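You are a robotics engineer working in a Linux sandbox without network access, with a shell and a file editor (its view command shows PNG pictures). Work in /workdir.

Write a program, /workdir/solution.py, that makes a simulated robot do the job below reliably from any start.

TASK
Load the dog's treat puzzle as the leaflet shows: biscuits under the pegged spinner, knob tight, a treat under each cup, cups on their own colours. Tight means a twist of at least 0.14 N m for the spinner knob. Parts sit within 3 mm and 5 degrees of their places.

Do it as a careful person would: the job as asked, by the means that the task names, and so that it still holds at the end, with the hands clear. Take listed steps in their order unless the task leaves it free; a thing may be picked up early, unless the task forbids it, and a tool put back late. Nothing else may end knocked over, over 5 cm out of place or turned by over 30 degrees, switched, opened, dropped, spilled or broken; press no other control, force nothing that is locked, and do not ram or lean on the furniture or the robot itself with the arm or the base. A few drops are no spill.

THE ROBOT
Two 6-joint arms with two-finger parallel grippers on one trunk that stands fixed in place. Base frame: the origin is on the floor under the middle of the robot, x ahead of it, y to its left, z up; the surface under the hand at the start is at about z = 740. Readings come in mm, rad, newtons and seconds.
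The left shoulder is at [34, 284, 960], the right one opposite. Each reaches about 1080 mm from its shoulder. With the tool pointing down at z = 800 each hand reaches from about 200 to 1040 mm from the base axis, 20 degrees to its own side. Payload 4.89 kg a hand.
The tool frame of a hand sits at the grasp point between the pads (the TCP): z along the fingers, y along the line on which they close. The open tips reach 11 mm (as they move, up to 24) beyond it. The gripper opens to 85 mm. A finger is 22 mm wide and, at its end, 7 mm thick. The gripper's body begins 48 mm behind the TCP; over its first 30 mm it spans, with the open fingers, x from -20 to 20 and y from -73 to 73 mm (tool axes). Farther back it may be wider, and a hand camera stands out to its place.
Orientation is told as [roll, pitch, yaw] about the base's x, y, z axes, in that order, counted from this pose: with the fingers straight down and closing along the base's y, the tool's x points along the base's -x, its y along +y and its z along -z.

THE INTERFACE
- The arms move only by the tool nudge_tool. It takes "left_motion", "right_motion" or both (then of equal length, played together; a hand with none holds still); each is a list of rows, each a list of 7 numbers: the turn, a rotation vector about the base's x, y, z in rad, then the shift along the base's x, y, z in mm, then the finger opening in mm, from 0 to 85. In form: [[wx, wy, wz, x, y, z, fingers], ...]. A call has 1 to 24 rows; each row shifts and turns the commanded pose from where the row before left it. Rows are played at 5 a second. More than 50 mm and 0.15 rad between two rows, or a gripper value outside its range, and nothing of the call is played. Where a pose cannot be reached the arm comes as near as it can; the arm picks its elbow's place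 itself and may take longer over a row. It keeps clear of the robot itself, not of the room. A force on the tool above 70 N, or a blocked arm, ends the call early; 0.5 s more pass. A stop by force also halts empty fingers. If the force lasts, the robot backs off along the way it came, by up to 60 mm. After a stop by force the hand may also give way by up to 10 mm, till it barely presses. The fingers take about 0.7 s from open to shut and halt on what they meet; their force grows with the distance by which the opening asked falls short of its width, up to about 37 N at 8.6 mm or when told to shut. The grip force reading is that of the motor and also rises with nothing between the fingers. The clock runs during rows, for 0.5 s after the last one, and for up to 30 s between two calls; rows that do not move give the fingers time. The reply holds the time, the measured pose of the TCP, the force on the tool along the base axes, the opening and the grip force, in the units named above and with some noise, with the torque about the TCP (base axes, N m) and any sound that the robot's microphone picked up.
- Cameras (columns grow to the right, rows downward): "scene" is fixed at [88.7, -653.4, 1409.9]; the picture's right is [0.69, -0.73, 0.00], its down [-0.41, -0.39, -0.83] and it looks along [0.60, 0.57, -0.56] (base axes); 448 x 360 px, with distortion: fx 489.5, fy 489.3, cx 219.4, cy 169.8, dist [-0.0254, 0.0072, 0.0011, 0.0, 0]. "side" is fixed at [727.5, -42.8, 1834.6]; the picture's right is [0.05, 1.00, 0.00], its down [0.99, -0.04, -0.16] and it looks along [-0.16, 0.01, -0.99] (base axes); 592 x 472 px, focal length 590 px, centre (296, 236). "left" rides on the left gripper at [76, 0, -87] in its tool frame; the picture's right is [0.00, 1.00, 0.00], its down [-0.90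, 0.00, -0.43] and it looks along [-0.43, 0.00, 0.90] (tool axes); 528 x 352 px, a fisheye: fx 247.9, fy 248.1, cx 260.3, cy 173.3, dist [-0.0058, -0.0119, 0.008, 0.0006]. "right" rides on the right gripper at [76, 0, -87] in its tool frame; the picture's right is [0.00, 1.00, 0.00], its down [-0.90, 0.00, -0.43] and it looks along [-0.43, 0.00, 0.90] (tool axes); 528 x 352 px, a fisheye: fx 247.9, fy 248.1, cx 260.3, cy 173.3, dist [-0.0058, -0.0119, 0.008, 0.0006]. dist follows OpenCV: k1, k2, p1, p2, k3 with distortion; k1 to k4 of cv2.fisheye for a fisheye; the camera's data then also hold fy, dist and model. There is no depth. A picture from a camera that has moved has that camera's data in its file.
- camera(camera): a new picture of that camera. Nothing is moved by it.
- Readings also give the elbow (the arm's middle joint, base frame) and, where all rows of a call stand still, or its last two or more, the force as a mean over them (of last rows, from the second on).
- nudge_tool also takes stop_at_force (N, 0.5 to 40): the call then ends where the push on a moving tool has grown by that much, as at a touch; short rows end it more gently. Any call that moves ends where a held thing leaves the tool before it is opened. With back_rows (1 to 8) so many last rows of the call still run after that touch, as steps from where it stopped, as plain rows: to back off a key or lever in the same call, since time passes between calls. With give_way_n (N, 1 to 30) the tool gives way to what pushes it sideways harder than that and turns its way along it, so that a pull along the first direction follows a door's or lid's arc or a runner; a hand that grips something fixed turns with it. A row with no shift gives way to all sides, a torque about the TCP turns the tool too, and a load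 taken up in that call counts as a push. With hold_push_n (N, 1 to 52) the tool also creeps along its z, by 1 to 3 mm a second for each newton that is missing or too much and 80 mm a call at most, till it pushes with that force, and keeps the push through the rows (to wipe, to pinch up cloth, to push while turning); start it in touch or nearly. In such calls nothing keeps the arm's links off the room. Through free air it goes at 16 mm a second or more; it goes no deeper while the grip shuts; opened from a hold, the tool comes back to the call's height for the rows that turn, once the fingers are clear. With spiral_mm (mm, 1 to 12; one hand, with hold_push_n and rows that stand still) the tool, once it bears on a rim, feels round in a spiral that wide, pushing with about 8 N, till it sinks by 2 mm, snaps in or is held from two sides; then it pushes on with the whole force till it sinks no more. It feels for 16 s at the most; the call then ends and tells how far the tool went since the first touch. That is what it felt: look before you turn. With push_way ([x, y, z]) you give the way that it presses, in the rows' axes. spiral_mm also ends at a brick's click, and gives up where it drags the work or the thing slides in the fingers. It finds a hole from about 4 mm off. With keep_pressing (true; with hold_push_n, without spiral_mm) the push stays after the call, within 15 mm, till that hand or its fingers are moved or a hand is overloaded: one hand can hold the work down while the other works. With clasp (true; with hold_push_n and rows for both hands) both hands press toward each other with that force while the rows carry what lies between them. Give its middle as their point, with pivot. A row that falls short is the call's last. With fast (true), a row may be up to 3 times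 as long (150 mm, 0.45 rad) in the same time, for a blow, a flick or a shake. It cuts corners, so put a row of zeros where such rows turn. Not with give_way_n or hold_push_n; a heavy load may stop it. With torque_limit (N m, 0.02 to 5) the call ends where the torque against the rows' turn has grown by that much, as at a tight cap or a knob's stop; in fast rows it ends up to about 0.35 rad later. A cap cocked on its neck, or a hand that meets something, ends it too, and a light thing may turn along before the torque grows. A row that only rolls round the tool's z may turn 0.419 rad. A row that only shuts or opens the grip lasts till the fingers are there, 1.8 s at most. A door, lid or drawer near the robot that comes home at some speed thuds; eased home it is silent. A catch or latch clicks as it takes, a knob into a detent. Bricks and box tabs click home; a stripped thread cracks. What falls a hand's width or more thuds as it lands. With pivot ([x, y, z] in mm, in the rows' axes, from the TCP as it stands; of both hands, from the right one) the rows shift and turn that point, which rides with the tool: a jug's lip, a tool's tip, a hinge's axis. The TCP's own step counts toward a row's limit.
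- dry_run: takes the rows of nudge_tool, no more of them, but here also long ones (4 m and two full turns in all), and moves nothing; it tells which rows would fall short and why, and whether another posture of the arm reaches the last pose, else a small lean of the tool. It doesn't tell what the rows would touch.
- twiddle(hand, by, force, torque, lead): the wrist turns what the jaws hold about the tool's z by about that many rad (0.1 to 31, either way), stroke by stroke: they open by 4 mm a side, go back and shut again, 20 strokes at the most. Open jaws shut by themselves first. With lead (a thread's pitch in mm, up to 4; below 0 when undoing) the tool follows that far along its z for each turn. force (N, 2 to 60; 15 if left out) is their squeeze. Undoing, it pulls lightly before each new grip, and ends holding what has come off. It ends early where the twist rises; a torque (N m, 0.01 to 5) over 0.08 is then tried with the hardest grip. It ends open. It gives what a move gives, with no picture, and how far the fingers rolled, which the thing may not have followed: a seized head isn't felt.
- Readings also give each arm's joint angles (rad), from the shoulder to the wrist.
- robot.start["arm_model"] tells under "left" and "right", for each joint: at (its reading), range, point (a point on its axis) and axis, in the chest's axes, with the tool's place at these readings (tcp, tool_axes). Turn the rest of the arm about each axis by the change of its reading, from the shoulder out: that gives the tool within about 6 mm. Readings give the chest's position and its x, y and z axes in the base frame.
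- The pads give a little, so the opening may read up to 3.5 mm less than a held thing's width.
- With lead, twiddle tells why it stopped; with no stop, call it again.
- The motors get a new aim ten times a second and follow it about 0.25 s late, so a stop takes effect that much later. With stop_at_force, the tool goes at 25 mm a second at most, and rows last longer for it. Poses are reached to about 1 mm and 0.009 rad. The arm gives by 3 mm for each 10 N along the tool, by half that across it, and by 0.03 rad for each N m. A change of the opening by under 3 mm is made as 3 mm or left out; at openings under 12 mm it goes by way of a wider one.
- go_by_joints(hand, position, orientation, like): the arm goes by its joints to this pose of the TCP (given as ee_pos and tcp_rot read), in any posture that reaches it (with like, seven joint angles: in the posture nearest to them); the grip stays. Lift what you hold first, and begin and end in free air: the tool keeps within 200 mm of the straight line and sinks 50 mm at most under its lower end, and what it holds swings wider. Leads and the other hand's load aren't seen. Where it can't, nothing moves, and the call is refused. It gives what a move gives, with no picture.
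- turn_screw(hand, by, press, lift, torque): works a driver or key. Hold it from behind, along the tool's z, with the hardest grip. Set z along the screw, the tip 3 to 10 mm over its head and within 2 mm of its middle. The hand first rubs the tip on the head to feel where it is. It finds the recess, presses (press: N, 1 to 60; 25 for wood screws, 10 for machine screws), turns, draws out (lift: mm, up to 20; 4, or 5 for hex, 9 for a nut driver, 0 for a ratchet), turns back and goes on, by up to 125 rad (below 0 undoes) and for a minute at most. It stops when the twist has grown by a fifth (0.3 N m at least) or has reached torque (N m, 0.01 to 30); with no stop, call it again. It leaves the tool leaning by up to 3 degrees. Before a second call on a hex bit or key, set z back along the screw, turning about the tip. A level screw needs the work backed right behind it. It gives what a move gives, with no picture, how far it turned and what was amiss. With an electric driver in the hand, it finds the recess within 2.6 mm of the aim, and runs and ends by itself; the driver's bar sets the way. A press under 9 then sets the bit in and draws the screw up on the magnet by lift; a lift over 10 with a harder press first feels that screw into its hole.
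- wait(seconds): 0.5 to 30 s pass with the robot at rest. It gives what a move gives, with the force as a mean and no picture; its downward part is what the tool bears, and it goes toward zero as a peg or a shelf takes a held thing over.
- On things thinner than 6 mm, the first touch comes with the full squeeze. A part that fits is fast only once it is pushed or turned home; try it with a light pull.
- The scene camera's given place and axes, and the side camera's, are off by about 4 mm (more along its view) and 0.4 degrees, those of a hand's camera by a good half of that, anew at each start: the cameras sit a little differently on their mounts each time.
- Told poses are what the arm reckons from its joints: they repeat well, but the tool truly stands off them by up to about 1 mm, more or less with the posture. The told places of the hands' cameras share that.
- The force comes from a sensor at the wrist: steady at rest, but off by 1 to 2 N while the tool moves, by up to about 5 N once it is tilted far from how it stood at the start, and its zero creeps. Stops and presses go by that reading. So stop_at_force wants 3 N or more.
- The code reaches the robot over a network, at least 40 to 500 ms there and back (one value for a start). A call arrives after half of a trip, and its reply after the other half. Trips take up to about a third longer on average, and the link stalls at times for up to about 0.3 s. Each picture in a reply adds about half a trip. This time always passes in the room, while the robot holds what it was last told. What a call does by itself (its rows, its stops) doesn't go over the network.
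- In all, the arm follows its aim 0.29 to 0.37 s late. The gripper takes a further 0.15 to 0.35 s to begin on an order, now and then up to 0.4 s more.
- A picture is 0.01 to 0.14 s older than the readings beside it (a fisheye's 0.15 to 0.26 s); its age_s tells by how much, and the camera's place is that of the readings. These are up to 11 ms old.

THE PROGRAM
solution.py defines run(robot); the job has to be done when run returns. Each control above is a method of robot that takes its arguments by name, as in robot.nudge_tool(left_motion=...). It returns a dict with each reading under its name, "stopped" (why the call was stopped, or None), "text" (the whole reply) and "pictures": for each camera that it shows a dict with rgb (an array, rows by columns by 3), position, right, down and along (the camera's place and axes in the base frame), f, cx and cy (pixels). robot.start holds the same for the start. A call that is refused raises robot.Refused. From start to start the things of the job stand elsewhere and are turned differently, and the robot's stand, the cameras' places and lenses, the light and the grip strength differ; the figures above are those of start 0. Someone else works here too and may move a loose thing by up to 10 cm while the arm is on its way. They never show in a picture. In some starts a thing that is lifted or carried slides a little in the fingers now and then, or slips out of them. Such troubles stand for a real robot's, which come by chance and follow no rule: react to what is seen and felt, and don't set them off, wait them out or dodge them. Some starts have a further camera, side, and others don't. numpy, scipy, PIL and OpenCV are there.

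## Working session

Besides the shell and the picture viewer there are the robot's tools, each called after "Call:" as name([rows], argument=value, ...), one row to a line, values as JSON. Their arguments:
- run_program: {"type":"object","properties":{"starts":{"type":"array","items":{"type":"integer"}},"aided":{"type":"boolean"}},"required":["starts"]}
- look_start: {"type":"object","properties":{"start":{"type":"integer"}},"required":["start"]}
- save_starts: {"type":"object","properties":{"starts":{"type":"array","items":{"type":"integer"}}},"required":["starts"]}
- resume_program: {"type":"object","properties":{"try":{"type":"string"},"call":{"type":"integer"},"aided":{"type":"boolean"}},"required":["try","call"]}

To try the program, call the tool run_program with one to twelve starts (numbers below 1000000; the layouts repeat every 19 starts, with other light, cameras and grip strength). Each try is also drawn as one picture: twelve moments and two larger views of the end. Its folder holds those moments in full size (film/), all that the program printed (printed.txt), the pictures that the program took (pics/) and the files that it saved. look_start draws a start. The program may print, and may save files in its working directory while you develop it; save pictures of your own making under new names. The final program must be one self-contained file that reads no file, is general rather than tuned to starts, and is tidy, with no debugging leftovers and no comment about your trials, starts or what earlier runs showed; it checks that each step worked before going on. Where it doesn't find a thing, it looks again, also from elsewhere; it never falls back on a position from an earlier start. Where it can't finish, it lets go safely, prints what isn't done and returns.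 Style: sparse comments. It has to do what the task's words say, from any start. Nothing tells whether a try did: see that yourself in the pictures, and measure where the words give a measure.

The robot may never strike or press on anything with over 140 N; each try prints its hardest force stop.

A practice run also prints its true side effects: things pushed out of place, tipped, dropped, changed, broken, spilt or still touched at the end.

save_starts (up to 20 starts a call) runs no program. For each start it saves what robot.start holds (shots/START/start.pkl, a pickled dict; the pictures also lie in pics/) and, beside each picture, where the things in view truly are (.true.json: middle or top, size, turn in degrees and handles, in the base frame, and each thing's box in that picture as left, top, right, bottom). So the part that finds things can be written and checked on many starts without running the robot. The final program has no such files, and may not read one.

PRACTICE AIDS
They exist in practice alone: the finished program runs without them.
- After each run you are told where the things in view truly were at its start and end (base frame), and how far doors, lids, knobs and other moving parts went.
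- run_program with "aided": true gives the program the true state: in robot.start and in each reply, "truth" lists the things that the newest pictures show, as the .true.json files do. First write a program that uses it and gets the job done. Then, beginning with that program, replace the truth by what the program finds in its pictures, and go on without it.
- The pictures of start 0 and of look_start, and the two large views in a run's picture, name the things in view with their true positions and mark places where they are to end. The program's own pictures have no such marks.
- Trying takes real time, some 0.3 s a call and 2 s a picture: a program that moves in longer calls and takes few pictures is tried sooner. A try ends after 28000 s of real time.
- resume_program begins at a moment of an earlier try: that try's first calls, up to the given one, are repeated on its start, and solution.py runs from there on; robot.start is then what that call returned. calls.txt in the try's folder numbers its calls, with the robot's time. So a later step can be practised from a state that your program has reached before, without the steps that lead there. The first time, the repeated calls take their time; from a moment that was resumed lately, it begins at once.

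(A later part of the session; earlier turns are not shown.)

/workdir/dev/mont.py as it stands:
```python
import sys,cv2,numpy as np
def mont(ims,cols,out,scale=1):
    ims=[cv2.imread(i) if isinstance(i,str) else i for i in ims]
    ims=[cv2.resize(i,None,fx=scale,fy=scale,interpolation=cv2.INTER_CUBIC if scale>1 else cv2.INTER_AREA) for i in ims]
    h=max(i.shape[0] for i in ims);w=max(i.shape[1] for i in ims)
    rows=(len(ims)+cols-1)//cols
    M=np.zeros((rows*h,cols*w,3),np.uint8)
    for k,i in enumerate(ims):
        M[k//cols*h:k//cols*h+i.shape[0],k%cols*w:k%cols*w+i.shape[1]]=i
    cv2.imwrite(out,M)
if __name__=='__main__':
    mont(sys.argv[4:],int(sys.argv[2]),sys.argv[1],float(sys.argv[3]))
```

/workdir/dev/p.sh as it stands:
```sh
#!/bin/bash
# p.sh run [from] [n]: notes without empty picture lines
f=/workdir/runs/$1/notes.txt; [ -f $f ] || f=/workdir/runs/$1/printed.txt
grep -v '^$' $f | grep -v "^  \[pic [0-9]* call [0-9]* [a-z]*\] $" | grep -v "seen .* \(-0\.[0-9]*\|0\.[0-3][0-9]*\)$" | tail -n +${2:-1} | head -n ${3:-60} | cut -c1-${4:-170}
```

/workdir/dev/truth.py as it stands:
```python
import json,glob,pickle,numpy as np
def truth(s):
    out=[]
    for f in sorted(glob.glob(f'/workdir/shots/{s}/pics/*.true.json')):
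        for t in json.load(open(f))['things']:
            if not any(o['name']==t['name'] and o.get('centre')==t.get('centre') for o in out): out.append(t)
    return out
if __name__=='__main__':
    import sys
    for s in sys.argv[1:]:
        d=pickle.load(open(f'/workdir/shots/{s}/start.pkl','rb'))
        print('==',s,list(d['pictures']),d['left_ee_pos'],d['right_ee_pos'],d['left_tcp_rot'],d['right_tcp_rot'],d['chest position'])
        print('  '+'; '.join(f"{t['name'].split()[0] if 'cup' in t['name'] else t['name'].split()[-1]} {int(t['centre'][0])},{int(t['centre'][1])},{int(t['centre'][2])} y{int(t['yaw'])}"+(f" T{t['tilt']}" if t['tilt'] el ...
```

```bash
cd /workdir/dev; cat parts/g_job.py
```

```text
# ---------------------------------------------------------------- the job

THREAD_PITCH, TIGHTENING = 1.25, 0.25
KNOB_THREAD = 7.5


class Job:
    def __init__(self, robot):
        self.robot, self.reading = robot, robot.start
        self.arms = [Arm(self, name) for name in HANDS]
        self.scene = Scene()
        self.knob_tight = False

    def call(self, name, **arguments):
        try:
            self.reading = getattr(self.robot, name)(**arguments)
        except self.robot.Refused as refusal:
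            raise Trouble(f"refused: {refusal}")
        note("   call", name, self.reading["stopped"]) if self.reading["stopped"] and "as much as" not in self.reading["stopped"] else 0
        return self.reading["stopped"]

    def planner(self, thing=None):
        return Planner(self.arms, self.scene, thing)

    # -------- getting about

    def travel(self, arm, *targets):
        """Goes to the first target over the top of everything, then straight through the others."""
        for other in self.arms:
            if other is not arm and not other.parked:
                self.park(other)
        self.fly(arm, *targets)

    def fly(self, arm, target, *more):
        arm.parked = False
        z = 1000.0
        if self.scene.holder:
            path = np.array([arm.T] + arm.between(arm.T, target, 12))
            points = hand_points(arm.opening, arm.opening)
            if arm.held:
                points = np.vstack([points, apply(arm.hold, arm.held.shape.points[::4])])
            z = (path[:, 2, 3] + self.planner().headroom(path, points)).max()
        ends = [arm.within_reach(raised(T, z)) for T in (arm.T, target)]
        arm.go(*[end for end, T in zip(ends, (arm.T, target)) if z > T[2, 3] + 1], target, *more)

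    def park(self, arm):
        self.fly(arm, tool_pose((480, arm.side * 500, 1000), 0))
        arm.parked = True

    # -------- looking

    def survey(self, sweep=0):
        """Pictures of the whole table; each sweep takes them from other places."""
        views = []
        for arm in self.arms:
            for x, y in ([(620, 230), (740, 230), (850, 230)], [(560, 420), (820, 420), (800, 60), (560, 60)])[sweep % 2]:
                self.travel(arm, arm.within_reach(tool_pose((x, arm.side * y, 1040), -0.5 * arm.side * (sweep // 2))))
                views.append(arm.look())
        return views

    def close_up(self, point, thing=None):
        arm, pair = self.planner(thing).viewpoints(point, [arm for arm in self.arms if not arm.held])
        arm.opening = OPEN
        views = []
        for T in sorted(pair, key=lambda T: norm(T[:3, 3] - arm.T[:3, 3])):
            self.travel(arm, T)
            views.append(arm.look())
        return views

    def calibrate(self, arm):
        """Feels the height of the base, then corrects the camera's mount on views of it."""
        scene = self.scene
        spots = [tool_pose(at + tip_reach(0) * UP, 0) for at in apply(scene.base, lattice([-120, -40, 50], [-60, 60], [0]))]
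        crowding = self.planner().rise(np.array(spots), hand_points(0, 0))[2]
        spot = spots[np.argmin(arm.strain(np.array(spots)) + crowding)]
        arm.opening = 0.0
        self.travel(arm, shift(z=14) @ spot)
        if arm.feel(shift(z=-12) @ spot, step=2) < 1:
            raise Trouble("the base is not where it was seen")
        top = arm.T[2, 3] - tip_reach(0) + 0.2
        arm.go(shift(z=40) @ spot)
        arm.opening = OPEN
        views = []
        for yaw, lean, distance, ahead in ((0, 0.45, 230, 0.2), (1.3, 0.3, 200, 0.2), (0, -0.15, 215, 0.45), (-1.3, 0.3, 200, 0.2)):
            T = arm.within_reach(arm.view_pose(scene.base[:3, 3], yaw, lean, distance, ahead))
            self.travel(arm, shift(z=max(self.planner().headroom(T[None], hand_points(OPEN, OPEN))[0], 0)) @ T)
            views.append(arm.look())
        base, score = fit(scene.base_shape, raised(scene.base, top), views, FLAT, (10, 6, 3, 2, 1.5, 1.5), calibrate=True)
        note("calibrated", arm.name, top, score, base[:3, 3], arm.camera.mount[:3], 1000 * arm.camera.mount[3:])
        if score < 0.5:
            raise Trouble("the base does not look as expected")
        scene.base = base
        return views

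    def prepare(self):
        scene = self.scene
        for sweep in range(3):
            try:
                views = self.survey(sweep)
                scene.find_fixtures(views)
                scene.refine_fixtures(views, scene.base[2, 3])
                near = [view for arm in reversed(self.arms) for view in self.calibrate(arm)]
                scene.refine_fixtures(views + near, scene.base[2, 3])
                scene.lay_out_slots(near)
                return scene.update(views)
            except Trouble as trouble:
                print("Looking again:", trouble)
                scene.holder = None
        raise Hopeless("the puzzle base was not found")

    def locate(self, slot, skip):
        """Finds a loose part for the slot and takes a close look at it."""
        scene, seat, sweep = self.scene, (self.scene.base @ slot.local)[:3, 3], 0
        for _ in range(10):
            known = sorted((t for t in scene.things if t.kind == slot.kind), key=lambda t: (t.score < 0.55, norm(t.at - seat)))
            if not known:
                if sweep == 3:
                    raise Hopeless(f"no {slot.kind} was found")
                scene.update(self.survey(sweep))
                sweep += 1
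                continue
            wanted = known[skip % len(known)]
            scene.update(self.close_up(wanted.at, wanted), wanted)
            for thing in scene.things:
                if thing.kind == slot.kind and thing not in known and norm(thing.at - wanted.at) < 30 and thing.score > 0.5:
                    scene.settle(thing)
                    return thing
        raise Trouble(f"no clear view of the {slot.kind}")

    # -------- handling

    def pick(self, thing, move):
        arm, scene = move.arm, self.scene
        closing = (thing.T @ move.grip)[:3, 1]
        back = unit(UP - closing * closing[2])
        arm.opening = move.width + APPROACH_PLAY
        self.travel(arm, shift(*50 * back) @ thing.T @ move.grip)
        T, score = fit(thing.shape, thing.T, [arm.look()], (5, 5, 0.02, 2e-4, 2e-4, 0.1), (8, 5, 3, 2, 1.5))
        note("pregrasp", thing.kind, score, T[:3, 3] - thing.at, np.degrees(rotvec(T @ inv(thing.T))[2]))
        if score < 0.4 or norm(T[:3, 3] - thing.at) > 6:
            raise Trouble(f"the {thing.kind} has moved")
        thing.T = T
        target = T @ move.grip
        arm.go(shift(*42 * back) @ target)
        if arm.feel(target, 5) > 2:
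            raise Trouble(f"the fingers met something beside the {thing.kind}")
        arm.trim(target)
        width = arm.fingers(move.width - 7)
        note("grip", thing.kind, width, (inv(target) @ arm.T)[:3, 3], arm.read("grasp_force"))
        if not move.width - 4.5 < width < move.width + 3:
            raise Trouble(f"the {thing.kind} is not between the fingers")
        scene.things.remove(thing)
        # Closing the fingers centres the part between them.
        arm.held, arm.hold = thing, inv(arm.T) @ thing.T
        arm.hold[1, 3] = inv(move.grip)[1, 3]
        if arm.feel(shift(*15 * back) @ arm.T, 10) > 5:
            self.release(arm)
            raise Trouble(f"the {thing.kind} is stuck")

    def check_hold(self, arm, view):
        """Corrects where the part sits between the fingers."""
        thing, tool = arm.held, arm.T
        if not arm.gripping():
            raise Trouble(f"the {thing.kind} slipped out")
        start = tool @ arm.hold
        slack = (2, 0.5, 0.3, 0.005, 0.005, 0.005) if thing.level else (2, 0.5, 0.6, 0.01, 0.04, 0.01)
        T, score = fit(thing.shape, start, [view], slack, (6, 4, 2, 1.5), tool[:3, :3])
        note("hold", thing.kind, score, (inv(tool) @ T)[:3, 3] - arm.hold[:3, 3], np.degrees(rotvec(inv(tool) @ T @ inv(arm.hold))))
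        wide = [fit(thing.shape, shift(*dz * tool[:3, 2]) @ start, [view], (3, 0.5, 6, 0.01, 0.2, 0.03), COARSE, tool[:3, :3]) for dz in (0, 6)]
        slid, better = max(wide, key=lambda pair: pair[1])
        note("wide", thing.kind, better, (inv(tool) @ slid)[:3, 3] - arm.hold[:3, 3], np.degrees(rotvec(inv(tool) @ slid @ inv(arm.hold))))
        arm.hold = inv(tool) @ (slid if better > score + 0.15 else T)

    def release(self, arm):
        """Opens the fingers a little and draws them up clear of the part."""
        thing, arm.held = arm.held, None
        if thing:
            thing.T = arm.T @ arm.hold
            self.scene.things.append(thing)
        arm.fingers(arm.read("grip_width") + RELEASE_PLAY)
        closing = arm.T[:3, 1]
        arm.go(arm.within_reach(shift(*35 * unit(UP - closing * closing[2])) @ arm.T), step=12)

    def set_down(self, arm, goal):
        self.travel(arm, shift(z=15) @ goal @ inv(arm.hold))
        self.check_hold(arm, arm.look())
        arm.go(shift(z=12) @ goal @ inv(arm.hold))
        arm.feel(shift(z=-8) @ goal @ inv(arm.hold), 3.5, 1.5)
        self.release(arm)

    def way_in(self, slot, local):
        """The part's poses on its way into the slot: above it first, seated last."""
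        scene = self.scene
        seat = scene.base @ local
        clear = scene.ground().depth(apply(seat, SHAPES[slot.kind].points), (2,))[0] + 5
        if slot.kind == "biscuit":
            clear = 22
        if slot.kind != "peg":
            return [shift(z=clear) @ seat, seat]
        # The peg enters the spinner's hole wherever that is, and swings it over the hole in the base.
        post = scene.base @ shift(POST)
        turn = wrap(heading(inv(post) @ next(t.T for t in scene.placed() if t.kind == "spinner")), PI)
        swing = [post @ spin(a) @ inv(post) @ seat for a in np.linspace(turn, 0, int(abs(turn) / 0.15) + 2)]
        return [shift(z=32) @ swing[0]] + [shift(z=17) @ T for T in swing] + [seat]

    def insert(self, arm, move):
        scene, slot, kind = self.scene, move.slot, move.slot.kind
        local = inv(scene.base) @ move.goal
        for attempt in range(3):
            above = self.way_in(slot, local)[0] @ inv(arm.hold)
            if attempt:
                arm.go(above, step=8)
            else:
                self.travel(arm, above)
            view = arm.look()
            self.check_hold(arm, view)
            if not scene.refit_base([view], [apply(arm.T @ arm.hold, solid) for solid in arm.held.shape.solids]):
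                raise Trouble("the base has moved")
            above, *way, seat = [T @ inv(arm.hold) for T in self.way_in(slot, local)]
            rise = max(self.planner().rise(seat[None], hand_points(move.width, move.width + RELEASE_PLAY))[0, 0], 0)
            if rise > DROPS.get(kind, 0) + 2:
                raise Trouble(f"the {kind} sits too high in the fingers")
            arm.go(above)
            arm.trim(above)
            if all(self.ease_in(arm, T, kind, attempt > 0) for T in way):
                short = KNOB_THREAD if kind == "knob" else rise
                if self.ease_in(arm, shift(z=short) @ seat, kind, attempt > 0, 2.5):
                    return self.tighten(arm) if kind == "knob" else self.release(arm)
        raise Trouble(f"the {kind} does not go into its place")

    def ease_in(self, arm, target, kind, search, beyond=0.0):
        """Lowers the held part to a pose by feel; with search, it feels around for a hole that it missed."""
        snug = kind in ("spinner", "knob", "peg")
        arm.feel(shift(z=-beyond) @ target, 7 if snug else 4, 2)
        if arm.T[2, 3] > target[2, 3] + 2 and snug and search:
            arm.play(arm.pause(3), hold_push_n=10, spiral_mm=4, push_way=[0, 0, -1])
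            arm.feel(shift(z=-beyond) @ raised(arm.T, target[2, 3]), 7, 2)
        note("ease", kind, arm.T[:3, 3] - target[:3, 3], arm.read("contact_force"))
        if not arm.gripping():
            raise Trouble(f"the {kind} slipped out")
        return arm.T[2, 3] < target[2, 3] + 2

    def tighten(self, arm):
        arm.held = None
        for _ in range(6):
            stopped = self.call("twiddle", hand=arm.name, by=20, force=15, torque=TIGHTENING, lead=THREAD_PITCH)
            note("twiddle", arm.T[:3, 3], self.reading["fingers rolled"], self.reading["strokes"], arm.read("grip_width"))
            if stopped:
                self.knob_tight = "torque asked for" in stopped
                break
        arm.opening = float(arm.read("grip_width"))
        arm.go(shift(z=45) @ arm.T)

    def nudge(self, slot, T):
        """Slides a biscuit to the middle of its well under the shut fingertips."""
        seat = self.scene.base @ slot.local
        grips = np.array([tool_pose((0, 0, 8 + tip_reach(0)), yaw) for yaw in (0, PI)])
        cost = np.array([arm.strain(T @ grips) + arm.parked for arm in self.arms])
        a, k = np.unravel_index(cost.argmin(), cost.shape)
        if not np.isfinite(cost.min()):
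            raise Trouble("the well is out of reach")
        arm = self.arms[a]
        arm.opening = 0.0
        self.travel(arm, shift(z=10) @ T @ grips[k])
        arm.feel(shift(z=-4) @ T @ grips[k], 4, 1.5)
        end = raised(seat @ inv(T) @ arm.T, arm.T[2, 3])
        arm.play(arm.pause(4) + arm.rows([end], 0.7) + arm.pause(2), hold_push_n=4)
        arm.go(shift(z=15) @ arm.T, step=4)

    # -------- checking

    def seated(self, slot, views):
        """The part's pose in the slot's frame if the views show it there, else None."""
        scene, seat, shape = self.scene, self.scene.base @ slot.local, SHAPES[slot.kind]
        ground = scene.ground(without=slot.thing)
        turns = np.arange(-5, 5) * PI / 10 if slot.kind == "spinner" else [0.0]
        slack = (3, 3, 3, 0.03, 0.03, 0.3)
        T, score = max((fit(shape, seat @ spin(a), views, slack, (8, 5, 3, 2, 1.5), ground=ground) for a in turns), key=lambda pair: pair[1])
        off = inv(seat) @ T
        note("seated", slot.kind, score, off[:3, 3], np.degrees(rotvec(off)))
        if score < 0.45 or abs(off[2, 3]) > 3 or off[2, 2] < np.cos(0.12) or norm(off[:2, 3]) > 5:
            return None
        return fit(shape, seat @ pose((*off[:2, 3], 0), (0, 0, heading(off))), views, FLAT, (2, 1.5), ground=ground)[0]

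    def inspect(self, slot):
        """Looks whether the slot holds its part, and centres a biscuit that lies off."""
        scene = self.scene
        for _ in range(5):
            seat = scene.base @ slot.local
            scene.things = [t for t in scene.things if t.kind != slot.kind or norm(t.at[:2] - seat[:2, 3]) > 10]
            views = self.close_up(seat[:3, 3] + 12 * UP)
            if not scene.refit_base(views, [apply(seat, solid) for solid in SHAPES[slot.kind].solids]):
                raise Trouble("the base has moved")
            T = self.seated(slot, views)
            if T is None:
                break
            off = inv(scene.base @ slot.local) @ T
            note("off", slot.kind, off[:2, 3], np.degrees(heading(off)))
            if slot.kind != "biscuit" or norm(off[:2, 3]) < 1.8 and abs(heading(off)) < np.radians(3):
                slot.thing = Thing(slot.kind, T)
                break
            self.nudge(slot, T)
        if slot.kind == "knob":
            spinner = next(other for other in scene.slots if other.kind == "spinner")
            T = self.seated(spinner, views)
            spinner.thing.T = spinner.thing.T if T is None else T
        scene.update(views)
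        return slot.thing is not None

    def recover(self):
        """Puts down what is held, if anything, and frees the hands."""
        for arm in self.arms:
            if arm.held and arm.gripping():
                thing = arm.held
                thing.T = arm.T @ arm.hold
                take = np.where([other is arm for other in self.arms], 0, np.inf)[:, None, None]
                move = self.planner(thing).relay(take, inv(arm.hold)[None, None], float(arm.read("grip_width")), [arm])
                if np.isfinite(move.cost):
                    self.set_down(arm, move.goal)
            if arm.held or not arm.parked and arm.T[2, 3] < self.scene.table + 100:
                self.release(arm)

    def bring(self, slot, skip):
        for _ in range(4):
            thing = self.locate(slot, skip)
            move = self.planner(thing).plan(slot)
            note("move", thing.kind, move.arm.name, move.cost, "direct" if move.slot else "relay", move.width, thing.level, move.grip[:3, 3], move.grip[:3, 2])
            self.pick(thing, move)
            if move.slot:
                return self.insert(move.arm, move)
            self.set_down(move.arm, move.goal)
            skip = 0

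    def fill(self, slot):
        for attempt in range(4):
            try:
                try:
                    self.bring(slot, attempt // 2)
                except Trouble as trouble:
                    print("Trying again:", trouble)
                    self.recover()
                if self.inspect(slot):
                    return
            except Trouble as trouble:
                print("Trying again:", trouble)
        raise Hopeless(f"the {slot.kind} could not be put in its place")

    def work(self):
        self.prepare()
        for slot in self.scene.slots:
            self.fill(slot)


def run(robot):
    job = Job(robot)
    try:
        job.work()
        print("The puzzle is loaded.")
    except Hopeless as trouble:
        missing = [slot.kind for slot in job.scene.slots if not slot.thing] or ["everything"]
        print(f"Stopped: {trouble}. Not done: {', '.join(missing)}.")
    for arm in job.arms:
        try:
            job.recover()
            arm.opening = OPEN
            job.park(arm)
        except Trouble as trouble:
            print("Could not withdraw:", trouble)
```

```bash
cd /workdir/dev; cat exp1.py; cat t12.py; cat t17.py; cat runv.py; cat replay.py; grep -n "def bone2" -A8 t25.py; ls /workdir/runs
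```

```text
def run(robot):
    np.set_printoptions(suppress=True, precision=2, linewidth=200)
    job = Job(robot)
    truth = robot.start['truth']
    def now(kind, at, arm):
        tr = robot.camera(camera=arm.name)['truth']
        c = [t for t in tr if kind in t['name'] and 'centre' in t and 'puzzle' not in t['name']]
        return min(c, key=lambda t: norm(np.array(t['centre']) - at))['centre'] if c else None
    for kind, W in (('biscuit', 45.7), ('treat', 20.0)):
        c = [t for t in truth if t['name'].split()[-1] == kind and t['tilt'] == 0 and t['centre'][0] < 900]
        if not c: continue
        others = [np.array(t['centre']) for t in truth if 'centre' in t and 'mat' not in t['name']]
        t = max(c, key=lambda t: sorted(norm(np.array(t['centre']) - o) for o in others)[1])
        at = np.array(t['centre'], float)
        arm = job.arms[0 if at[1] > 0 else 1]
        yaw = wrap(np.radians(t['yaw']) + PI / 2, PI) if kind == 'biscuit' else 0
        G = tool_pose(at + UP * ((3.5 if kind == 'biscuit' else -0.5) + tip_reach(W)), yaw)
        arm.opening = W + 13
        arm.go(raised(arm.T, 1000), raised(G, 1000), shift(z=30) @ G); arm.feel(G, 5); arm.trim(G)
        print(kind, at, arm.name)
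        for d in (0, 0.4, 0.8, 1.2, 1.6, 2.0, 2.5, 0.8, 1.2, 1.6):
            t0 = job.reading['clock']; w = arm.fingers(W - d); f = arm.read('grasp_force'); t1 = job.reading['clock']
            s = arm.play(arm.rows([shift(z=6) @ G], 3) + arm.pause(2))
            z = now(kind, at, arm)
            print(f' d {d} w {w} f {f} dt {t1-t0:.1f} | w {arm.read("grip_width")} f {arm.read("grasp_force")} lifted {z and z[2]-at[2]}', s or '')
            arm.play(arm.rows([G], 3) + arm.pause(1))
            arm.fingers(W + 8)
        arm.go(shift(z=60) @ G, raised(G, 1000))
        job.fly(arm, tool_pose((480, arm.side * 500, 1000), 0))
from off import *
import sys
class J: pass
def fake(s):
    j=J(); j.robot=J(); j.robot.start=j.reading=pickle.load(open(f'/workdir/shots/{s}/start.pkl','rb')); arms=[Arm(j,h) for h in HANDS]
    tr=truth(s); sc=Scene(); b=[t for t in tr if 'base' in t['name']][0]; sc.base=raised(tp(b),776)
    m=[t for t in tr if 'mat' in t['name']]; sc.mat=raised(tp(m[0]),748) if m else sc.base@shift(0,-10,-28)
    sc.holder=Thing('holder',sc.mat@shift(*HOLDER))
    sc.slots = ([Slot("biscuit", shift(x, 0, -10) @ spin(PI / 2)) for x in WELLS]+ [Slot("spinner", shift(POST, 0, 7)), Slot("knob", shift(POST, 0, 26)), Slot("peg", shift(PEG_HOLE, 0, 11.3))]+ [Slot("treat", shift(*at, 8.5)) for at in COLLARS]+ [Slot(c, shift(*at, 18)) for c, at in zip(CUPS, COLLARS)])
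    for t in tr:
        k=kindof(t)
        if k in COUNTS:
            T=tp(t)
            if t['tilt']:
                x,y,_=apply(inv(sc.mat),[T[:3,3]])[0]/(*MAT_HALF,1); o=unit(sc.mat[:3,0]*x if abs(x)>abs(y) else sc.mat[:3,1]*y)
                R=pose(turn=np.cross(UP,o)*np.radians(t['tilt'])); T=shift(*T[:3,3])@R@spin(np.radians(t['yaw']) if t['tilt']<80 else np.pi/2)
            T[2,3]+=(sc.floor(apply(T,SHAPES[k].points))-apply(T,SHAPES[k].points)[:,2]).max() if not t['tilt'] else 0
            sc.things.append(Thing(k,T))
    return arms,sc
def desc(m,th,P):
    a=th.T@m.grip; b=m.goal@m.grip
    r=P.rise(b[None],hand_points(m.width,m.width+8))[0,0]
    return f"{th.kind[:4]}{'' if m.slot else '>>'} {m.arm.name[0]} {m.cost:.1f}"+(f" l{np.degrees(np.arccos(-a[2,2])):.0f}/{np.degrees(np.arccos(-b[2,2])):.0f}" if min(-a[2,2],-b[2,2])<.999 else '')+(f' r{r:.1f}' if r>0 else '')+(' END' if m.width==20.3 else '')
if __name__=='__main__':
  for s in map(int,sys.argv[1:]):
    arms,sc=fake(s); o=[]; t0=time.time()
    for slot in sc.slots:
        seat=sc.base@slot.local
        th=min((t for t in sc.things if t.kind==slot.kind),key=lambda t:norm(t.at-seat[:3,3]))
        for i in range(3):
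            P=Planner(arms,sc,th)
            try: P.viewpoints(th.at,arms); m=P.plan(slot)
            except Trouble as e: o.append(f'!!{e}'); break
            o.append(desc(m,th,P)); th.T=m.goal
            if m.slot: break
        sc.things.remove(th); th.T=seat; slot.thing=th
    print(s,'; '.join(o),f'{time.time()-t0:.0f}s',flush=True)
import pickle,glob,sys,collections,numpy as np
np.set_printoptions(precision=1,suppress=True,linewidth=200)
run,a,b=sys.argv[1],int(sys.argv[2]),int(sys.argv[3])
st,log=pickle.load(open(f'/workdir/runs/{run}/log.pkl','rb'))
for i,(n,kw,o) in enumerate(log):
    if a<=i+1<=b:
        if n=='camera': print(i+1,'camera',kw['camera'],len(o['truth'])); continue
        h='left' if 'left_motion' in kw or kw.get('hand')=='left' else 'right'
        rows=np.array(kw.get(h+'_motion',[[0]*7]))
        print(i+1,n[:5],h[0],f"t{o['clock']:.1f}",len(rows),rows[:,3:6].sum(0),f'op{rows[-1,6]:.1f}',{k:v for k,v in kw.items() if 'motion' not in k and k!='hand'} or '','->',np.array(o[h+'_ee_pos']),'F',np.array(o[h+'_contact_force']),'w',o[h+'_grip_width'],'g',o[h+'_grasp_force'],(o['stopped'] or '')[:90],len(o['truth']))
"""Views of a logged run, calibrated with the current parts."""
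from off import *
class Shot: pass
def shots(run,calib=True):
    st,log=pickle.load(open(f'/workdir/runs/{run}/log.pkl','rb')); cams={h:Camera() for h in HANDS}; rd=st; out=[]; tops={}
    for i,(n,kw,o) in enumerate(log):
        if n!='camera':
            rd=o
            if 'stop_at_force' in kw:
                h='left' if 'left_motion' in kw else 'right'
                tops.setdefault(h,o[h+'_ee_pos'][2]-tip_reach(0)+0.2)
            continue
        s=Shot(); h=s.hand=kw['camera']; s.i=i+1; s.truth=o.get('truth',[]); s.w=float(rd[h+'_grip_width']); s.g=rd[h+'_grasp_force']
        s.T=pose(rd[h+'_ee_pos'],Rotation.from_euler('xyz',rd[h+'_tcp_rot']).as_rotvec())@DOWN
        s.pic=o['pictures'][h]; out.append(s)
    def mk(s): s.v=View(dict(s.pic,rgb=cv2.imdecode(s.pic['rgb'],1)),cams[s.hand],s.T,s.w)
    for s in out[:14]: mk(s)
    sc=Scene(); sv=[s.v for s in out[:6]]; sc.find_fixtures(sv); sc.refine_fixtures(sv,sc.base[2,3]); sc.cal={}
    for h,k in (('right',6),('left',10)):
        B,q=fit(sc.base_shape,raised(sc.base,tops[h]),[s.v for s in out[k:k+4]],FLAT,(10,6,3,2,1.5,1.5),calibrate=True); sc.base=B; sc.cal[h]=(B,q)
    near=[s.v for s in out[6:14]]; sc.refine_fixtures(sv+near,sc.base[2,3]); sc.lay_out_slots(near)
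    for s in out[14:]: mk(s)
    return sc,out,cams
"""Re-runs a run's own program offline on its logged replies."""
import sys,pickle,cv2,numpy as np
class End(BaseException): pass
class Replay:
    class Refused(Exception): pass
    def __init__(s,run,stop=None):
        s.start,s.log=pickle.load(open(f'/workdir/runs/{run}/log.pkl','rb')); s.i=0; s.stop=stop
    def __getattr__(s,name):
        def f(**kw):
            if s.i>=len(s.log) or s.i==s.stop: raise End()
            n,k,o=s.log[s.i]; s.i+=1
            if n!=name: print('DIVERGED',s.i,n,name); raise End()
            o=dict(o); o['pictures']={c:dict(p,rgb=cv2.imdecode(p['rgb'],1)) for c,p in o['pictures'].items()}
            return o
        return f
def load(run):
    g={}; src=open(f'/workdir/runs/{run}/solution.py').read().split('# ================= development')[0]; exec(compile(src,run,'exec'),g); return g
def capture(run,method,stop=None,quiet=True):
    """Deep copies of (job,args) at each call of a Job method."""
    import copy
    g=load(run); got=[]; r=Replay(run,stop); job=g['Job'](r); orig=getattr(g['Job'],method)
    if quiet: g['note']=lambda *a:None
    def hook(self,*a,**k):
        rb=self.robot; self.robot=None; got.append((r.i,*copy.deepcopy((self,a)))); self.robot=rb; return orig(self,*a,**k)
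    setattr(g['Job'],method,hook)
    try: job.work()
    except (End,g['Trouble'],g['Hopeless']): pass
    return g,got,r
4:def bone2(colour, half, x, y, r, waist, bevel, holes=(), step=1.5,low=None):
5-    low=bevel if low is None else low
6-    lobes = [lathe([(r-low,-half),(r, low-half), (r, half - bevel), (r - bevel, half)], a * x, b * y) for a in (-1, 1) for b in (-1, 1)]
7-    marks = [(circle(radius, s * half, at), -1) for at, radius in holes for s in (-1, 1)]
8-    bar=np.vstack([lattice([-x, x], [-waist+low, waist-low], [-half]),lattice([-x, x], [-waist, waist], [low-half,half-bevel]),lattice([-x, x], [-waist+bevel, waist-bevel], [half])])
9-    return Shape(lobes + [bar], colour, marks, step)
10-MK={'biscuit':(lambda p:bone2('biscuit',8,p[0],p[1],p[2],p[3],p[4],step=1.2,low=p[5]),[16.7,4,6.15,6.3,.8,.6]),
11- 'knob':(lambda p:Shape([lathe([(p[0], -11), (p[0], p[1])]), lathe([(p[2]-p[3],p[1]),(p[2], p[1]+p[3]), (p[2], 11-p[4]), (p[2]-p[4], 11)])], "knob",[(circle(4.5, -11), -1)]),[10,-4.5,14.9,1,1.5]),
12- 'treat':(lambda p:Shape([lathe([(p[0]-p[1], -8.5), (p[0], p[1]-8.5), (p[0], 8.5-p[2]), (p[0]-p[2], 8.5)])], "treat", step=1.0),[10,1.9,1.9])}
002_start0
003_start0
005_start0
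006_start0
007_start3
008_start3
009_start3
010_start16
010_start17
010_start18
010_start3
010_start4
010_start5
010_start8
010_start9
011_start0
011_start4
012_start19
012_start20
012_start21
012_start22
012_start24
012_start25
012_start27
012_start28
012_start29
012_start34
012_start35
012_start37
013_start19
013_start20
013_start25
013_start27
```

```bash
cd /workdir; dev/p.sh 012_start24 1 70 200; echo; dev/p.sh 012_start20 1 60 200
```

```text
  [pic 1 call 3 left] base [790, 47, 775] y-90 t0; biscuit [633, 206, 755] y-136 t23; biscuit [704, 403, 756] y11 t0; spinner [738, 283, 755] y-102 t0; peg [917, -99, 772] y0 t0; treat [915, -58, 756]
calibrated right 775.46 0.86 [789.25  46.81 775.46] [-1.52  0.04 -2.89] [-3.95  4.83 -3.71]
calibrated left 775.86 0.86 [790.09  47.21 775.86] [ 0.3   0.54 -3.45] [-4.77 -0.82 -3.98]
  seen biscuit [630.98 205.42 753.88] 0.95 0.8
  seen biscuit [703.21 404.   754.35] 0.99 0.82
  seen spinner [737.72 283.54 755.49] 1.0 0.94
  seen knob [913.2   19.76 761.34] 1.0 0.8
  seen peg [914.9  -98.44 772.86] 1.0 0.88
  seen treat [619.92 118.91 751.7 ] -0.04 0.72
  seen treat [ 874.83 -295.47  754.17] 1.0 0.93
  seen treat [913.24 -58.32 757.74] 1.0 0.89
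  seen blue [ 650.58 -272.89  765.66] 1.0 0.9
  seen orange [ 775.15 -155.88  764.47] 1.0 0.88
  seen red [ 795.75 -309.3   764.51] 1.0 0.92
  seen biscuit [632.29 206.36 755.45] 0.93 0.82
move biscuit left 6.41 direct 45.7 False [ 0.    0.   24.82] [ 0.  0. -1.]
pregrasp biscuit 0.74 [-0.08 -0.18 -0.  ] -1.15
grip biscuit 44.9 [-0.18 -0.73 -0.33] 20.0
   call nudge_tool stopped in row 4 (left hand): the held thing left the tool; the commanded pose is now the measured one
Trying again: left arm: stopped in row 4 (left hand): the held thing left the tool; the commanded pose is now the measured one
  [pic 18 call 54 left] biscuit [621, 185, 752] y-125 t15
base 0.81 [-0.44 -0.28  0.26] 0.15
seated biscuit 0.0 [ 0. -0.  0.] [ 0. -0. -0.]
  seen peg [915.16 -98.05 773.62] 1.0 0.96
  seen biscuit [619.68 186.08 751.63] 0.97 0.85
  seen biscuit [ 771.99 -172.34  765.4 ] 0.88 0.54
  seen biscuit [620.2  185.68 752.46] 0.96 0.81
move biscuit left 5.93 direct 45.7 False [ 0.    0.   24.82] [ 0.  0. -1.]
pregrasp biscuit 0.82 [-0.47 -0.52 -0.  ] 0.15
grip biscuit 39.8 [-1.01  0.02 -4.38] 3.3
Trying again: the biscuit is not between the fingers
  [pic 25 call 76 left] biscuit [622, 187, 752] y-121 t16
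base 0.82 [ 0.36 -0.1  -0.08] -0.05
seated biscuit 0.0 [0. 0. 0.] [ 0.  0. -0.]
  seen peg [ 920.26 -112.94  765.5 ] 1.0 0.79
  seen biscuit [702.89 402.98 756.51] 1.0 0.77
move biscuit left 6.07 direct 45.7 True [ 0.    0.   24.82] [ 0.  0. -1.]
pregrasp biscuit 0.81 [-0.2  -0.26 -0.  ] 0.52
grip biscuit 45.2 [-0.01  0.2  -0.32] 17.2
  [pic 30 call 93 left] biscuit [790, 144, 789] y-180 t0
hold biscuit 0.77 [-0.02 -0.36  0.19] [-0.   -0.07  0.02]
wide biscuit 0.93 [-0.62 -0.4   1.48] [ 0.07 -5.17  0.3 ]
base 0.49 [0.06 0.2  0.01] -0.29
Trying again: the base has moved
  [pic 31 call 95 left] biscuit [848, 277, 772] y-90 t5
hold biscuit 0.93 [-0.31  0.48 -0.07] [ 0.    0.   -0.04]
wide biscuit 0.94 [ 0.16  0.5  -0.95] [-0.05  0.36 -0.19]
  [pic 32 call 103 left] biscuit [848, 276, 756] y-91 t0
base 0.83 [-0.16 -0.17  0.15] -0.0
seated biscuit 0.0 [-0.  0.  0.] [ 0. -0.  0.]
  seen peg [ 925.92 -133.23  760.39] 0.93 0.72
  seen biscuit [621.41 187.07 752.41] 0.96 0.81
move biscuit left 5.89 direct 45.7 False [ 0.    0.   24.82] [ 0.  0. -1.]
pregrasp biscuit 0.71 [ 0.09 -0.38 -0.  ] 0.7
grip biscuit 44.9 [-0.29 -0.33 -0.35] 17.9
  [pic 37 call 119 left] biscuit [790, 144, 788] y180 t1
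hold biscuit 0.92 [-0.87 -0.12  0.5 ] [ 0.33 -3.92 -0.43]
wide biscuit 0.94 [-0.65 -0.12  0.28] [ 0.12 -6.8  -0.8 ]
base 0.47 [0.16 0.87 0.31] 0.0
Trying again: the base has moved
  [pic 38 call 121 left] biscuit [672, 300, 771] y-90 t4
hold biscuit 0.91 [0.24 0.22 0.31] [ 0.02 -2.75 -0.07]
wide biscuit 0.92 [0.34 0.22 0.29] [-0.03 -4.36 -0.12]
  [pic 39 call 129 left] biscuit [671, 300, 756] y-88 t0
base 0.81 [0.18 0.15 0.08] 0.07
seated biscuit 0.0 [0. 0. 0.] [-0.  0.  0.]
Stopped: the biscuit could not be put in its place. Not done: biscuit, biscuit, spinner, knob, peg, treat, treat, treat, blue, orange, red.
 calls 133 pics 40

  [pic 1 call 3 left] base [835, 133, 775] y-89 t0; biscuit [685, 126, 756] y151 t0; biscuit [714, 430, 756] y-138 t0; spinner [867, 468, 755] y-166 t0; peg [900, -228, 772] y59 t0; treat [748, -234, 
calibrated right 775.86 0.88 [835.45 132.6  775.86] [ 0.77 -0.02 -0.35] [ 0.06 -0.27  2.46]
calibrated left 775.86 0.87 [835.48 133.25 775.86] [-0.44  2.92  3.8 ] [-3.35  4.87  0.35]
  seen biscuit [684.95 125.73 756.  ] 1.0 0.85
  seen biscuit [712.67 431.47 753.74] 1.0 0.82
  seen spinner [865.99 469.29 754.59] 1.0 0.91
  seen knob [694.88 484.95 758.06] 1.0 0.91
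  seen peg [ 899.85 -229.49  774.03] 1.0 0.89
  seen treat [ 747.99 -235.36  755.98] 1.0 0.92
  seen treat [ 771.44 -165.65  755.72] 1.0 0.94
  seen treat [ 944.6  -229.01  758.94] -0.19 0.56
  seen blue [ 836.26 -231.06  766.15] 1.0 0.94
  seen orange [ 668.05 -147.24  760.67] 0.97 0.85
  seen red [ 917.5  -120.27  764.95] 1.0 0.96
  seen biscuit [685.08 126.68 756.43] 1.0 0.82
move biscuit left 6.1 direct 45.7 True [ 0.    0.   24.82] [ 0.  0. -1.]
pregrasp biscuit 0.85 [-0.    0.08 -0.  ] -0.03
grip biscuit 44.8 [-0.09  0.14  0.08] 17.8
   call nudge_tool stopped in row 10 (left hand): the held thing left the tool; the commanded pose is now the measured one
Trying again: left arm: stopped in row 10 (left hand): the held thing left the tool; the commanded pose is now the measured one
  [pic 18 call 54 left] biscuit [731, 147, 758] y74 t90
base 0.81 [0.58 0.11 0.5 ] -0.01
seated biscuit 0.0 [0. 0. 0.] [-0. -0.  0.]
  seen biscuit [730.27 147.14 763.77] 0.12 0.68
  seen biscuit [729.8  145.59 760.37] -0.03 0.71
Trying again: no way to grip the biscuit
base 0.8 [-0.6  -0.4  -0.47] -0.08
seated biscuit 0.0 [ 0. -0.  0.] [ 0. -0.  0.]
  seen biscuit [713.61 429.85 756.82] 1.0 0.8
move biscuit left 6.0 direct 45.7 True [ 0.    0.   24.82] [ 0.  0. -1.]
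pregrasp biscuit 0.83 [ 0.03  0.29 -0.  ] -0.34
grip biscuit 44.8 [-0.78  0.06  0.28] 17.3
  [pic 29 call 82 left] biscuit [832, 229, 788] y-179 t0
hold biscuit 0.69 [-0.37 -0.05  0.22] [-0.02 -0.07  0.03]
wide biscuit 0.88 [-0.59 -0.12  0.95] [ 0.04 -5.11  0.15]
base 0.51 [-0.03  0.27 -0.03] -0.24
Trying again: the base has moved
  [pic 30 call 84 left] biscuit [742, -77, 772] y-120 t5
hold biscuit 0.93 [-0.53  0.21  0.03] [-0.01  0.02  0.  ]
wide biscuit 0.95 [-1.07  0.19  0.79] [-0.04  1.79  0.  ]
  [pic 31 call 92 left] biscuit [741, -75, 756] y-120 t0
base 0.84 [-0.01  0.22  0.31] 0.06
seated biscuit 0.0 [0. 0. 0.] [ 0. -0. -0.]
  seen biscuit [740.86 -74.68 755.63] 1.0 0.79
move biscuit left 5.7 direct 45.7 True [ 0.    0.   24.82] [ 0.  0. -1.]
pregrasp biscuit 0.87 [ 0.12 -0.47 -0.  ] 0.06
grip biscuit 44.8 [ 0.17 -0.28  0.18] 17.9
  [pic 36 call 108 left] biscuit [832, 229, 788] y-178 t0
hold biscuit 0.72 [-0.72  0.25  0.22] [ 0.01 -0.08 -0.03]
wide biscuit 0.9 [-1.04  0.12  1.11] [ 0.05 -4.96 -0.23]
base 0.48 [ 0.25 -0.17 -0.51] -0.44
Trying again: the base has moved
  [pic 37 call 110 left] biscuit [740, -77, 773] y-120 t5
hold biscuit 0.93 [-0.19 -0.2   0.02] [ 0.01  0.01 -0.  ]
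wide biscuit 0.93 [-0.93 -0.24  1.08] [0.06 2.49 0.05]
  [pic 38 call 118 left] biscuit [741, -75, 756] y-121 t0
base 0.78 [ 0.09 -0.01  0.34] -0.07
seated biscuit 0.0 [-0.  0.  0.] [0. 0. 0.]
Stopped: the biscuit could not be put in its place. Not done: biscuit, biscuit, spinner, knob, peg, treat, treat, treat, blue, orange, red.
 calls 122 pics 39
```

```bash
cd /workdir; dev/p.sh 013_start19 1 30; dev/p.sh 013_start20 1 30; cd dev; python t17.py 012_start28 108 120; cat off.py
```

```text
biscuit [675. 147. 756.] left
 d 0 w 46.5 f 0.1 dt 1.8 | w 46.5 f 0.0 lifted 0.0 
 d 0.4 w 45.6 f 1.4 dt 2.2 | w 45.6 f 1.3 lifted 5.0 
 d 0.8 w 45.6 f 3.2 dt 1.9 | w 45.6 f 3.2 lifted 6.0 
 d 1.2 w 45.6 f 4.0 dt 1.8 | w 45.6 f 3.6 lifted 6.0 
 d 1.6 w 45.6 f 4.0 dt 1.8 | w 45.6 f 4.4 lifted 6.0 
   call nudge_tool stopped in row 3 (left hand): the held thing left the tool; the commanded pose is now the measured one
 d 2.0 w 44.5 f 2.3 dt 2.2 | w 44.5 f 2.7 lifted 5.0 
 d 2.5 w 44.5 f 3.6 dt 1.8 | w 44.5 f 3.8 lifted 6.0 
 d 0.8 w 45.1 f 0.0 dt 1.8 | w 45.1 f 0.1 lifted 0.0 
 d 1.2 w 45.1 f 0.0 dt 1.9 | w 45.1 f 0.0 lifted 0.0 
 d 1.6 w 44.5 f 1.4 dt 1.8 | w 44.5 f 1.5 lifted 5.0 
treat [ 547. -295.  756.] right
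 d 0 w 19.9 f 0.3 dt 1.8 | w 19.9 f 0.0 lifted 7.0 
 d 0.4 w 19.9 f 0.1 dt 1.9 | w 19.9 f 0.1 lifted 0.0 
 d 0.8 w 19.6 f 2.2 dt 1.6 | w 19.6 f 1.8 lifted 7.0 
 d 1.2 w 19.6 f 2.8 dt 1.8 | w 19.6 f 3.0 lifted 7.0 
 d 1.6 w 19.3 f 3.8 dt 1.8 | w 19.3 f 3.6 lifted 6.0 
 d 2.0 w 19.3 f 3.7 dt 1.6 | w 19.3 f 4.0 lifted 6.0 
   call nudge_tool stopped in row 3 (right hand): the held thing left the tool; the commanded pose is now the measured one
 d 2.5 w 17.1 f 0.1 dt 2.5 | w 17.1 f 0.0 lifted 0.0 
 d 0.8 w 19.3 f 0.0 dt 1.6 | w 19.3 f 0.0 lifted 0.0 
 d 1.2 w 19.3 f 0.0 dt 1.8 | w 19.3 f 0.1 lifted 0.0 
 d 1.6 w 18.5 f 0.0 dt 1.8 | w 18.5 f 0.0 lifted 0.0 
biscuit [685. 126. 756.] left
 d 0 w 46.4 f 0.1 dt 1.7 | w 46.4 f 0.2 lifted 0.0 
 d 0.4 w 46.1 f 1.1 dt 1.7 | w 46.1 f 1.6 lifted 5.0 
 d 0.8 w 45.4 f 2.5 dt 1.7 | w 45.4 f 1.9 lifted 5.0 
 d 1.2 w 45.4 f 2.7 dt 1.7 | w 45.4 f 2.5 lifted 5.0 
 d 1.6 w 45.4 f 3.4 dt 1.7 | w 45.4 f 3.5 lifted 6.0 
 d 2.0 w 45.4 f 4.1 dt 2.4 | w 45.4 f 3.7 lifted 5.0 
 d 2.5 w 45.1 f 5.1 dt 1.7 | w 45.1 f 5.7 lifted 5.0 
 d 0.8 w 45.4 f 1.9 dt 1.5 | w 45.4 f 2.2 lifted 6.0 
 d 1.2 w 45.4 f 2.3 dt 1.7 | w 45.4 f 2.4 lifted 5.0 
 d 1.6 w 45.4 f 2.4 dt 1.5 | w 45.4 f 2.6 lifted 5.0 
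treat [ 748. -234.  756.] right
 d 0 w 19.8 f 0.7 dt 1.7 | w 19.8 f 0.9 lifted 7.0 
 d 0.4 w 19.8 f 0.0 dt 1.7 | w 19.8 f 0.0 lifted 0.0 
 d 0.8 w 19.5 f 1.7 dt 1.7 | w 19.5 f 1.8 lifted 7.0 
 d 1.2 w 19.5 f 0.6 dt 1.7 | w 19.5 f 0.8 lifted 7.0 
 d 1.6 w 19.2 f 1.5 dt 1.7 | w 19.2 f 2.1 lifted 6.0 
 d 2.0 w 19.2 f 2.4 dt 2.2 | w 19.2 f 2.6 lifted 5.0 
 d 2.5 w 18.9 f 5.1 dt 2.4 | w 18.9 f 5.2 lifted 5.0 
 d 0.8 w 19.5 f 0.1 dt 1.5 | w 19.5 f 0.7 lifted 7.0 
 d 1.2 w 19.2 f 1.7 dt 1.8 | w 19.2 f 1.8 lifted 7.0 
 d 1.6 w 19.2 f 2.6 dt 1.7 | w 19.2 f 2.6 lifted 6.0 
108 nudge l t177.9 2 [-0.1  0.5 -8.5] op49.0  -> [773.7 346.9 814.9] F [0.  0.6 0.5] w 49.1 g 0.1  14
109 nudge l t182.0 17 [  0.6  -0.1 -41.4] op49.0 {'stop_at_force': 5} -> [773.8 346.8 774.2] F [-0.6 -0.1  0.5] w 49.1 g 0.0  14
110 nudge l t183.1 2 [ 0.5 -0.  -0.7] op49.0  -> [774.7 347.  773.5] F [0.  0.  0.3] w 49.1 g 0.0  14
111 nudge l t184.2 2 [-0.4 -0.2 -0. ] op49.0  -> [774.7 347.1 773.5] F [0.  0.1 0.4] w 49.1 g 0.1  14
112 nudge l t186.5 3 [0. 0. 0.] op29.0  -> [773.8 346.2 773.5] F [-0.1  0.4  0.3] w 35.9 g 43.8  14
113 nudge l t188.4 6 [ 0.  0. 15.] op29.0 {'stop_at_force': 10} -> [774.2 346.4 788.5] F [-0.2  0.3 -1. ] w 35.9 g 43.8  14
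114 nudge l t191.8 13 [  21.8 -279.4   17.6] op29.0  -> [796.5  67.9 815.2] F [-3.8  5.  19. ] w 35.9 g 43.8  14
115 nudge l t192.8 2 [-0.5 -0.9 -9.1] op29.0  -> [796.4  67.4 814.7] F [ 0.7 -1.1 13.6] w 35.9 g 44.3  14
116 nudge l t193.9 2 [-0.4 -0.4 -8.6] op29.0  -> [795.7  66.1 799.2] F [-3.5  2.  19.2] w 35.9 g 44.1  14
117 nudge l t197.9 16 [ 40.5 248.7 -10.7] op29.0  -> [835.2 315.1 778.2] F [ 0.3  0.9 -0.8] w 35.9 g 44.0  14
118 nudge l t199.0 2 [ 1.  -0.3 10.3] op29.0  -> [836.6 315.1 788.2] F [-0.1 -0.1 -1.2] w 35.9 g 43.7  14
119 camera left 14
120 nudge l t200.2 2 [-1.  -0.5 -3.4] op29.0  -> [835.7 314.2 784.8] F [-0.2  0.8 -0.8] w 35.9 g 44.4  14
import os
for f in sorted(os.listdir('/workdir/dev/parts')): exec(compile(open(f'/workdir/dev/parts/{f}').read(),f,'exec'))
import pickle,glob,time
from truth import truth
from mont import mont
np.set_printoptions(precision=2,suppress=True,linewidth=200)
def tp(t): return pose(t['centre'],(0,0,np.radians(t['yaw'])))
def kindof(t): return t['name'].split()[0] if 'cup' in t['name'] else t['name'].split()[-1]
def loadset(s):
    log,_=pickle.load(open(f'/workdir/dev/data/{s}.pkl','rb')); cams={h:Camera() for h in HANDS}
    for e in log:
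        p=dict(e['pic']); p['rgb']=cv2.imdecode(p['rgb'],1); e['v']=View(p,cams[e['hand']],e['T'],e['w'])
    return log,cams
SETS=sorted(int(f.split('/')[-1][:-4]) for f in glob.glob('/workdir/dev/data/*.pkl'))
def draw(v,items=(),k=2,crop=None):
    im=cv2.resize(np.clip(v.rgb[:,:,::-1],0,255).astype(np.uint8),None,fx=k,fy=k,interpolation=cv2.INTER_CUBIC)
    c,_=cv2.findContours(cv2.resize(v.blind,None,fx=k,fy=k,interpolation=0),cv2.RETR_LIST,cv2.CHAIN_APPROX_NONE); cv2.drawContours(im,c,-1,(0,255,0),1)
    for sh,T in items:
        P=outline(sh,inv(T)[:3]@np.r_[v.eye,1])[0]
        for p in v.project(apply(T,P)): cv2.circle(im,tuple(np.round(p*k+(k-1)/2).astype(int).tolist()),0,(255,255,255),-1)
    if crop:
        p=(v.project([items[0][1][:3,3]])[0]*k).astype(int); im=np.pad(im,((crop,crop),(crop,crop),(0,0)))[max(p[1],0):max(p[1],0)+2*crop,max(p[0],0):max(p[0],0)+2*crop]
    return im
def prep(s):
    log,cams=loadset(s); tr=truth(s); b=[t for t in tr if 'base' in t['name']][0]; B=raised0(tp(b),776); sv=[e['v'] for e in log if e['tag']=='survey']
    G=apply(B,np.vstack([walk(oblong(140+d,88+d,-28),8)[0] for d in (20,35)]))
    for h in HANDS:
        px=np.vstack([v.sample(v.project(G)[None])[0][v.shows(v.project(G))] for v in sv if v.camera is cams[h]]); px=px[norm(chroma(px))<.07]; cams[h].gain[:]=1/np.median(px/px.mean(1,keepdims=True),0)
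        cams[h].B=fit(base_shape(CUPS),B,[e['v'] for e in log if e['tag']=='calib' and e['hand']==h],FLAT,(10,6,3,2,1.5,1.5),calibrate=True)[0]
    for e in log:
        p=dict(e['pic']); p['rgb']=cv2.imdecode(p['rgb'],1); e['v']=View(p,cams[e['hand']],e['T'],e['w'])
    return log,cams,tr
def raised0(T,z): return shift(z=z-T[2,3])@T
def crop(v,P,r=30,k=4,img=None):
    c=v.project([P])[0].astype(int); im=np.pad((np.clip(v.rgb,0,255) if img is None else np.dstack([img*255]*3))[:,:,::-1].astype(np.uint8),((r,r),(r,r),(0,0)))[c[1]:c[1]+2*r,c[0]:c[0]+2*r]
    return cv2.resize(im,None,fx=k,fy=k,interpolation=cv2.INTER_CUBIC)
```

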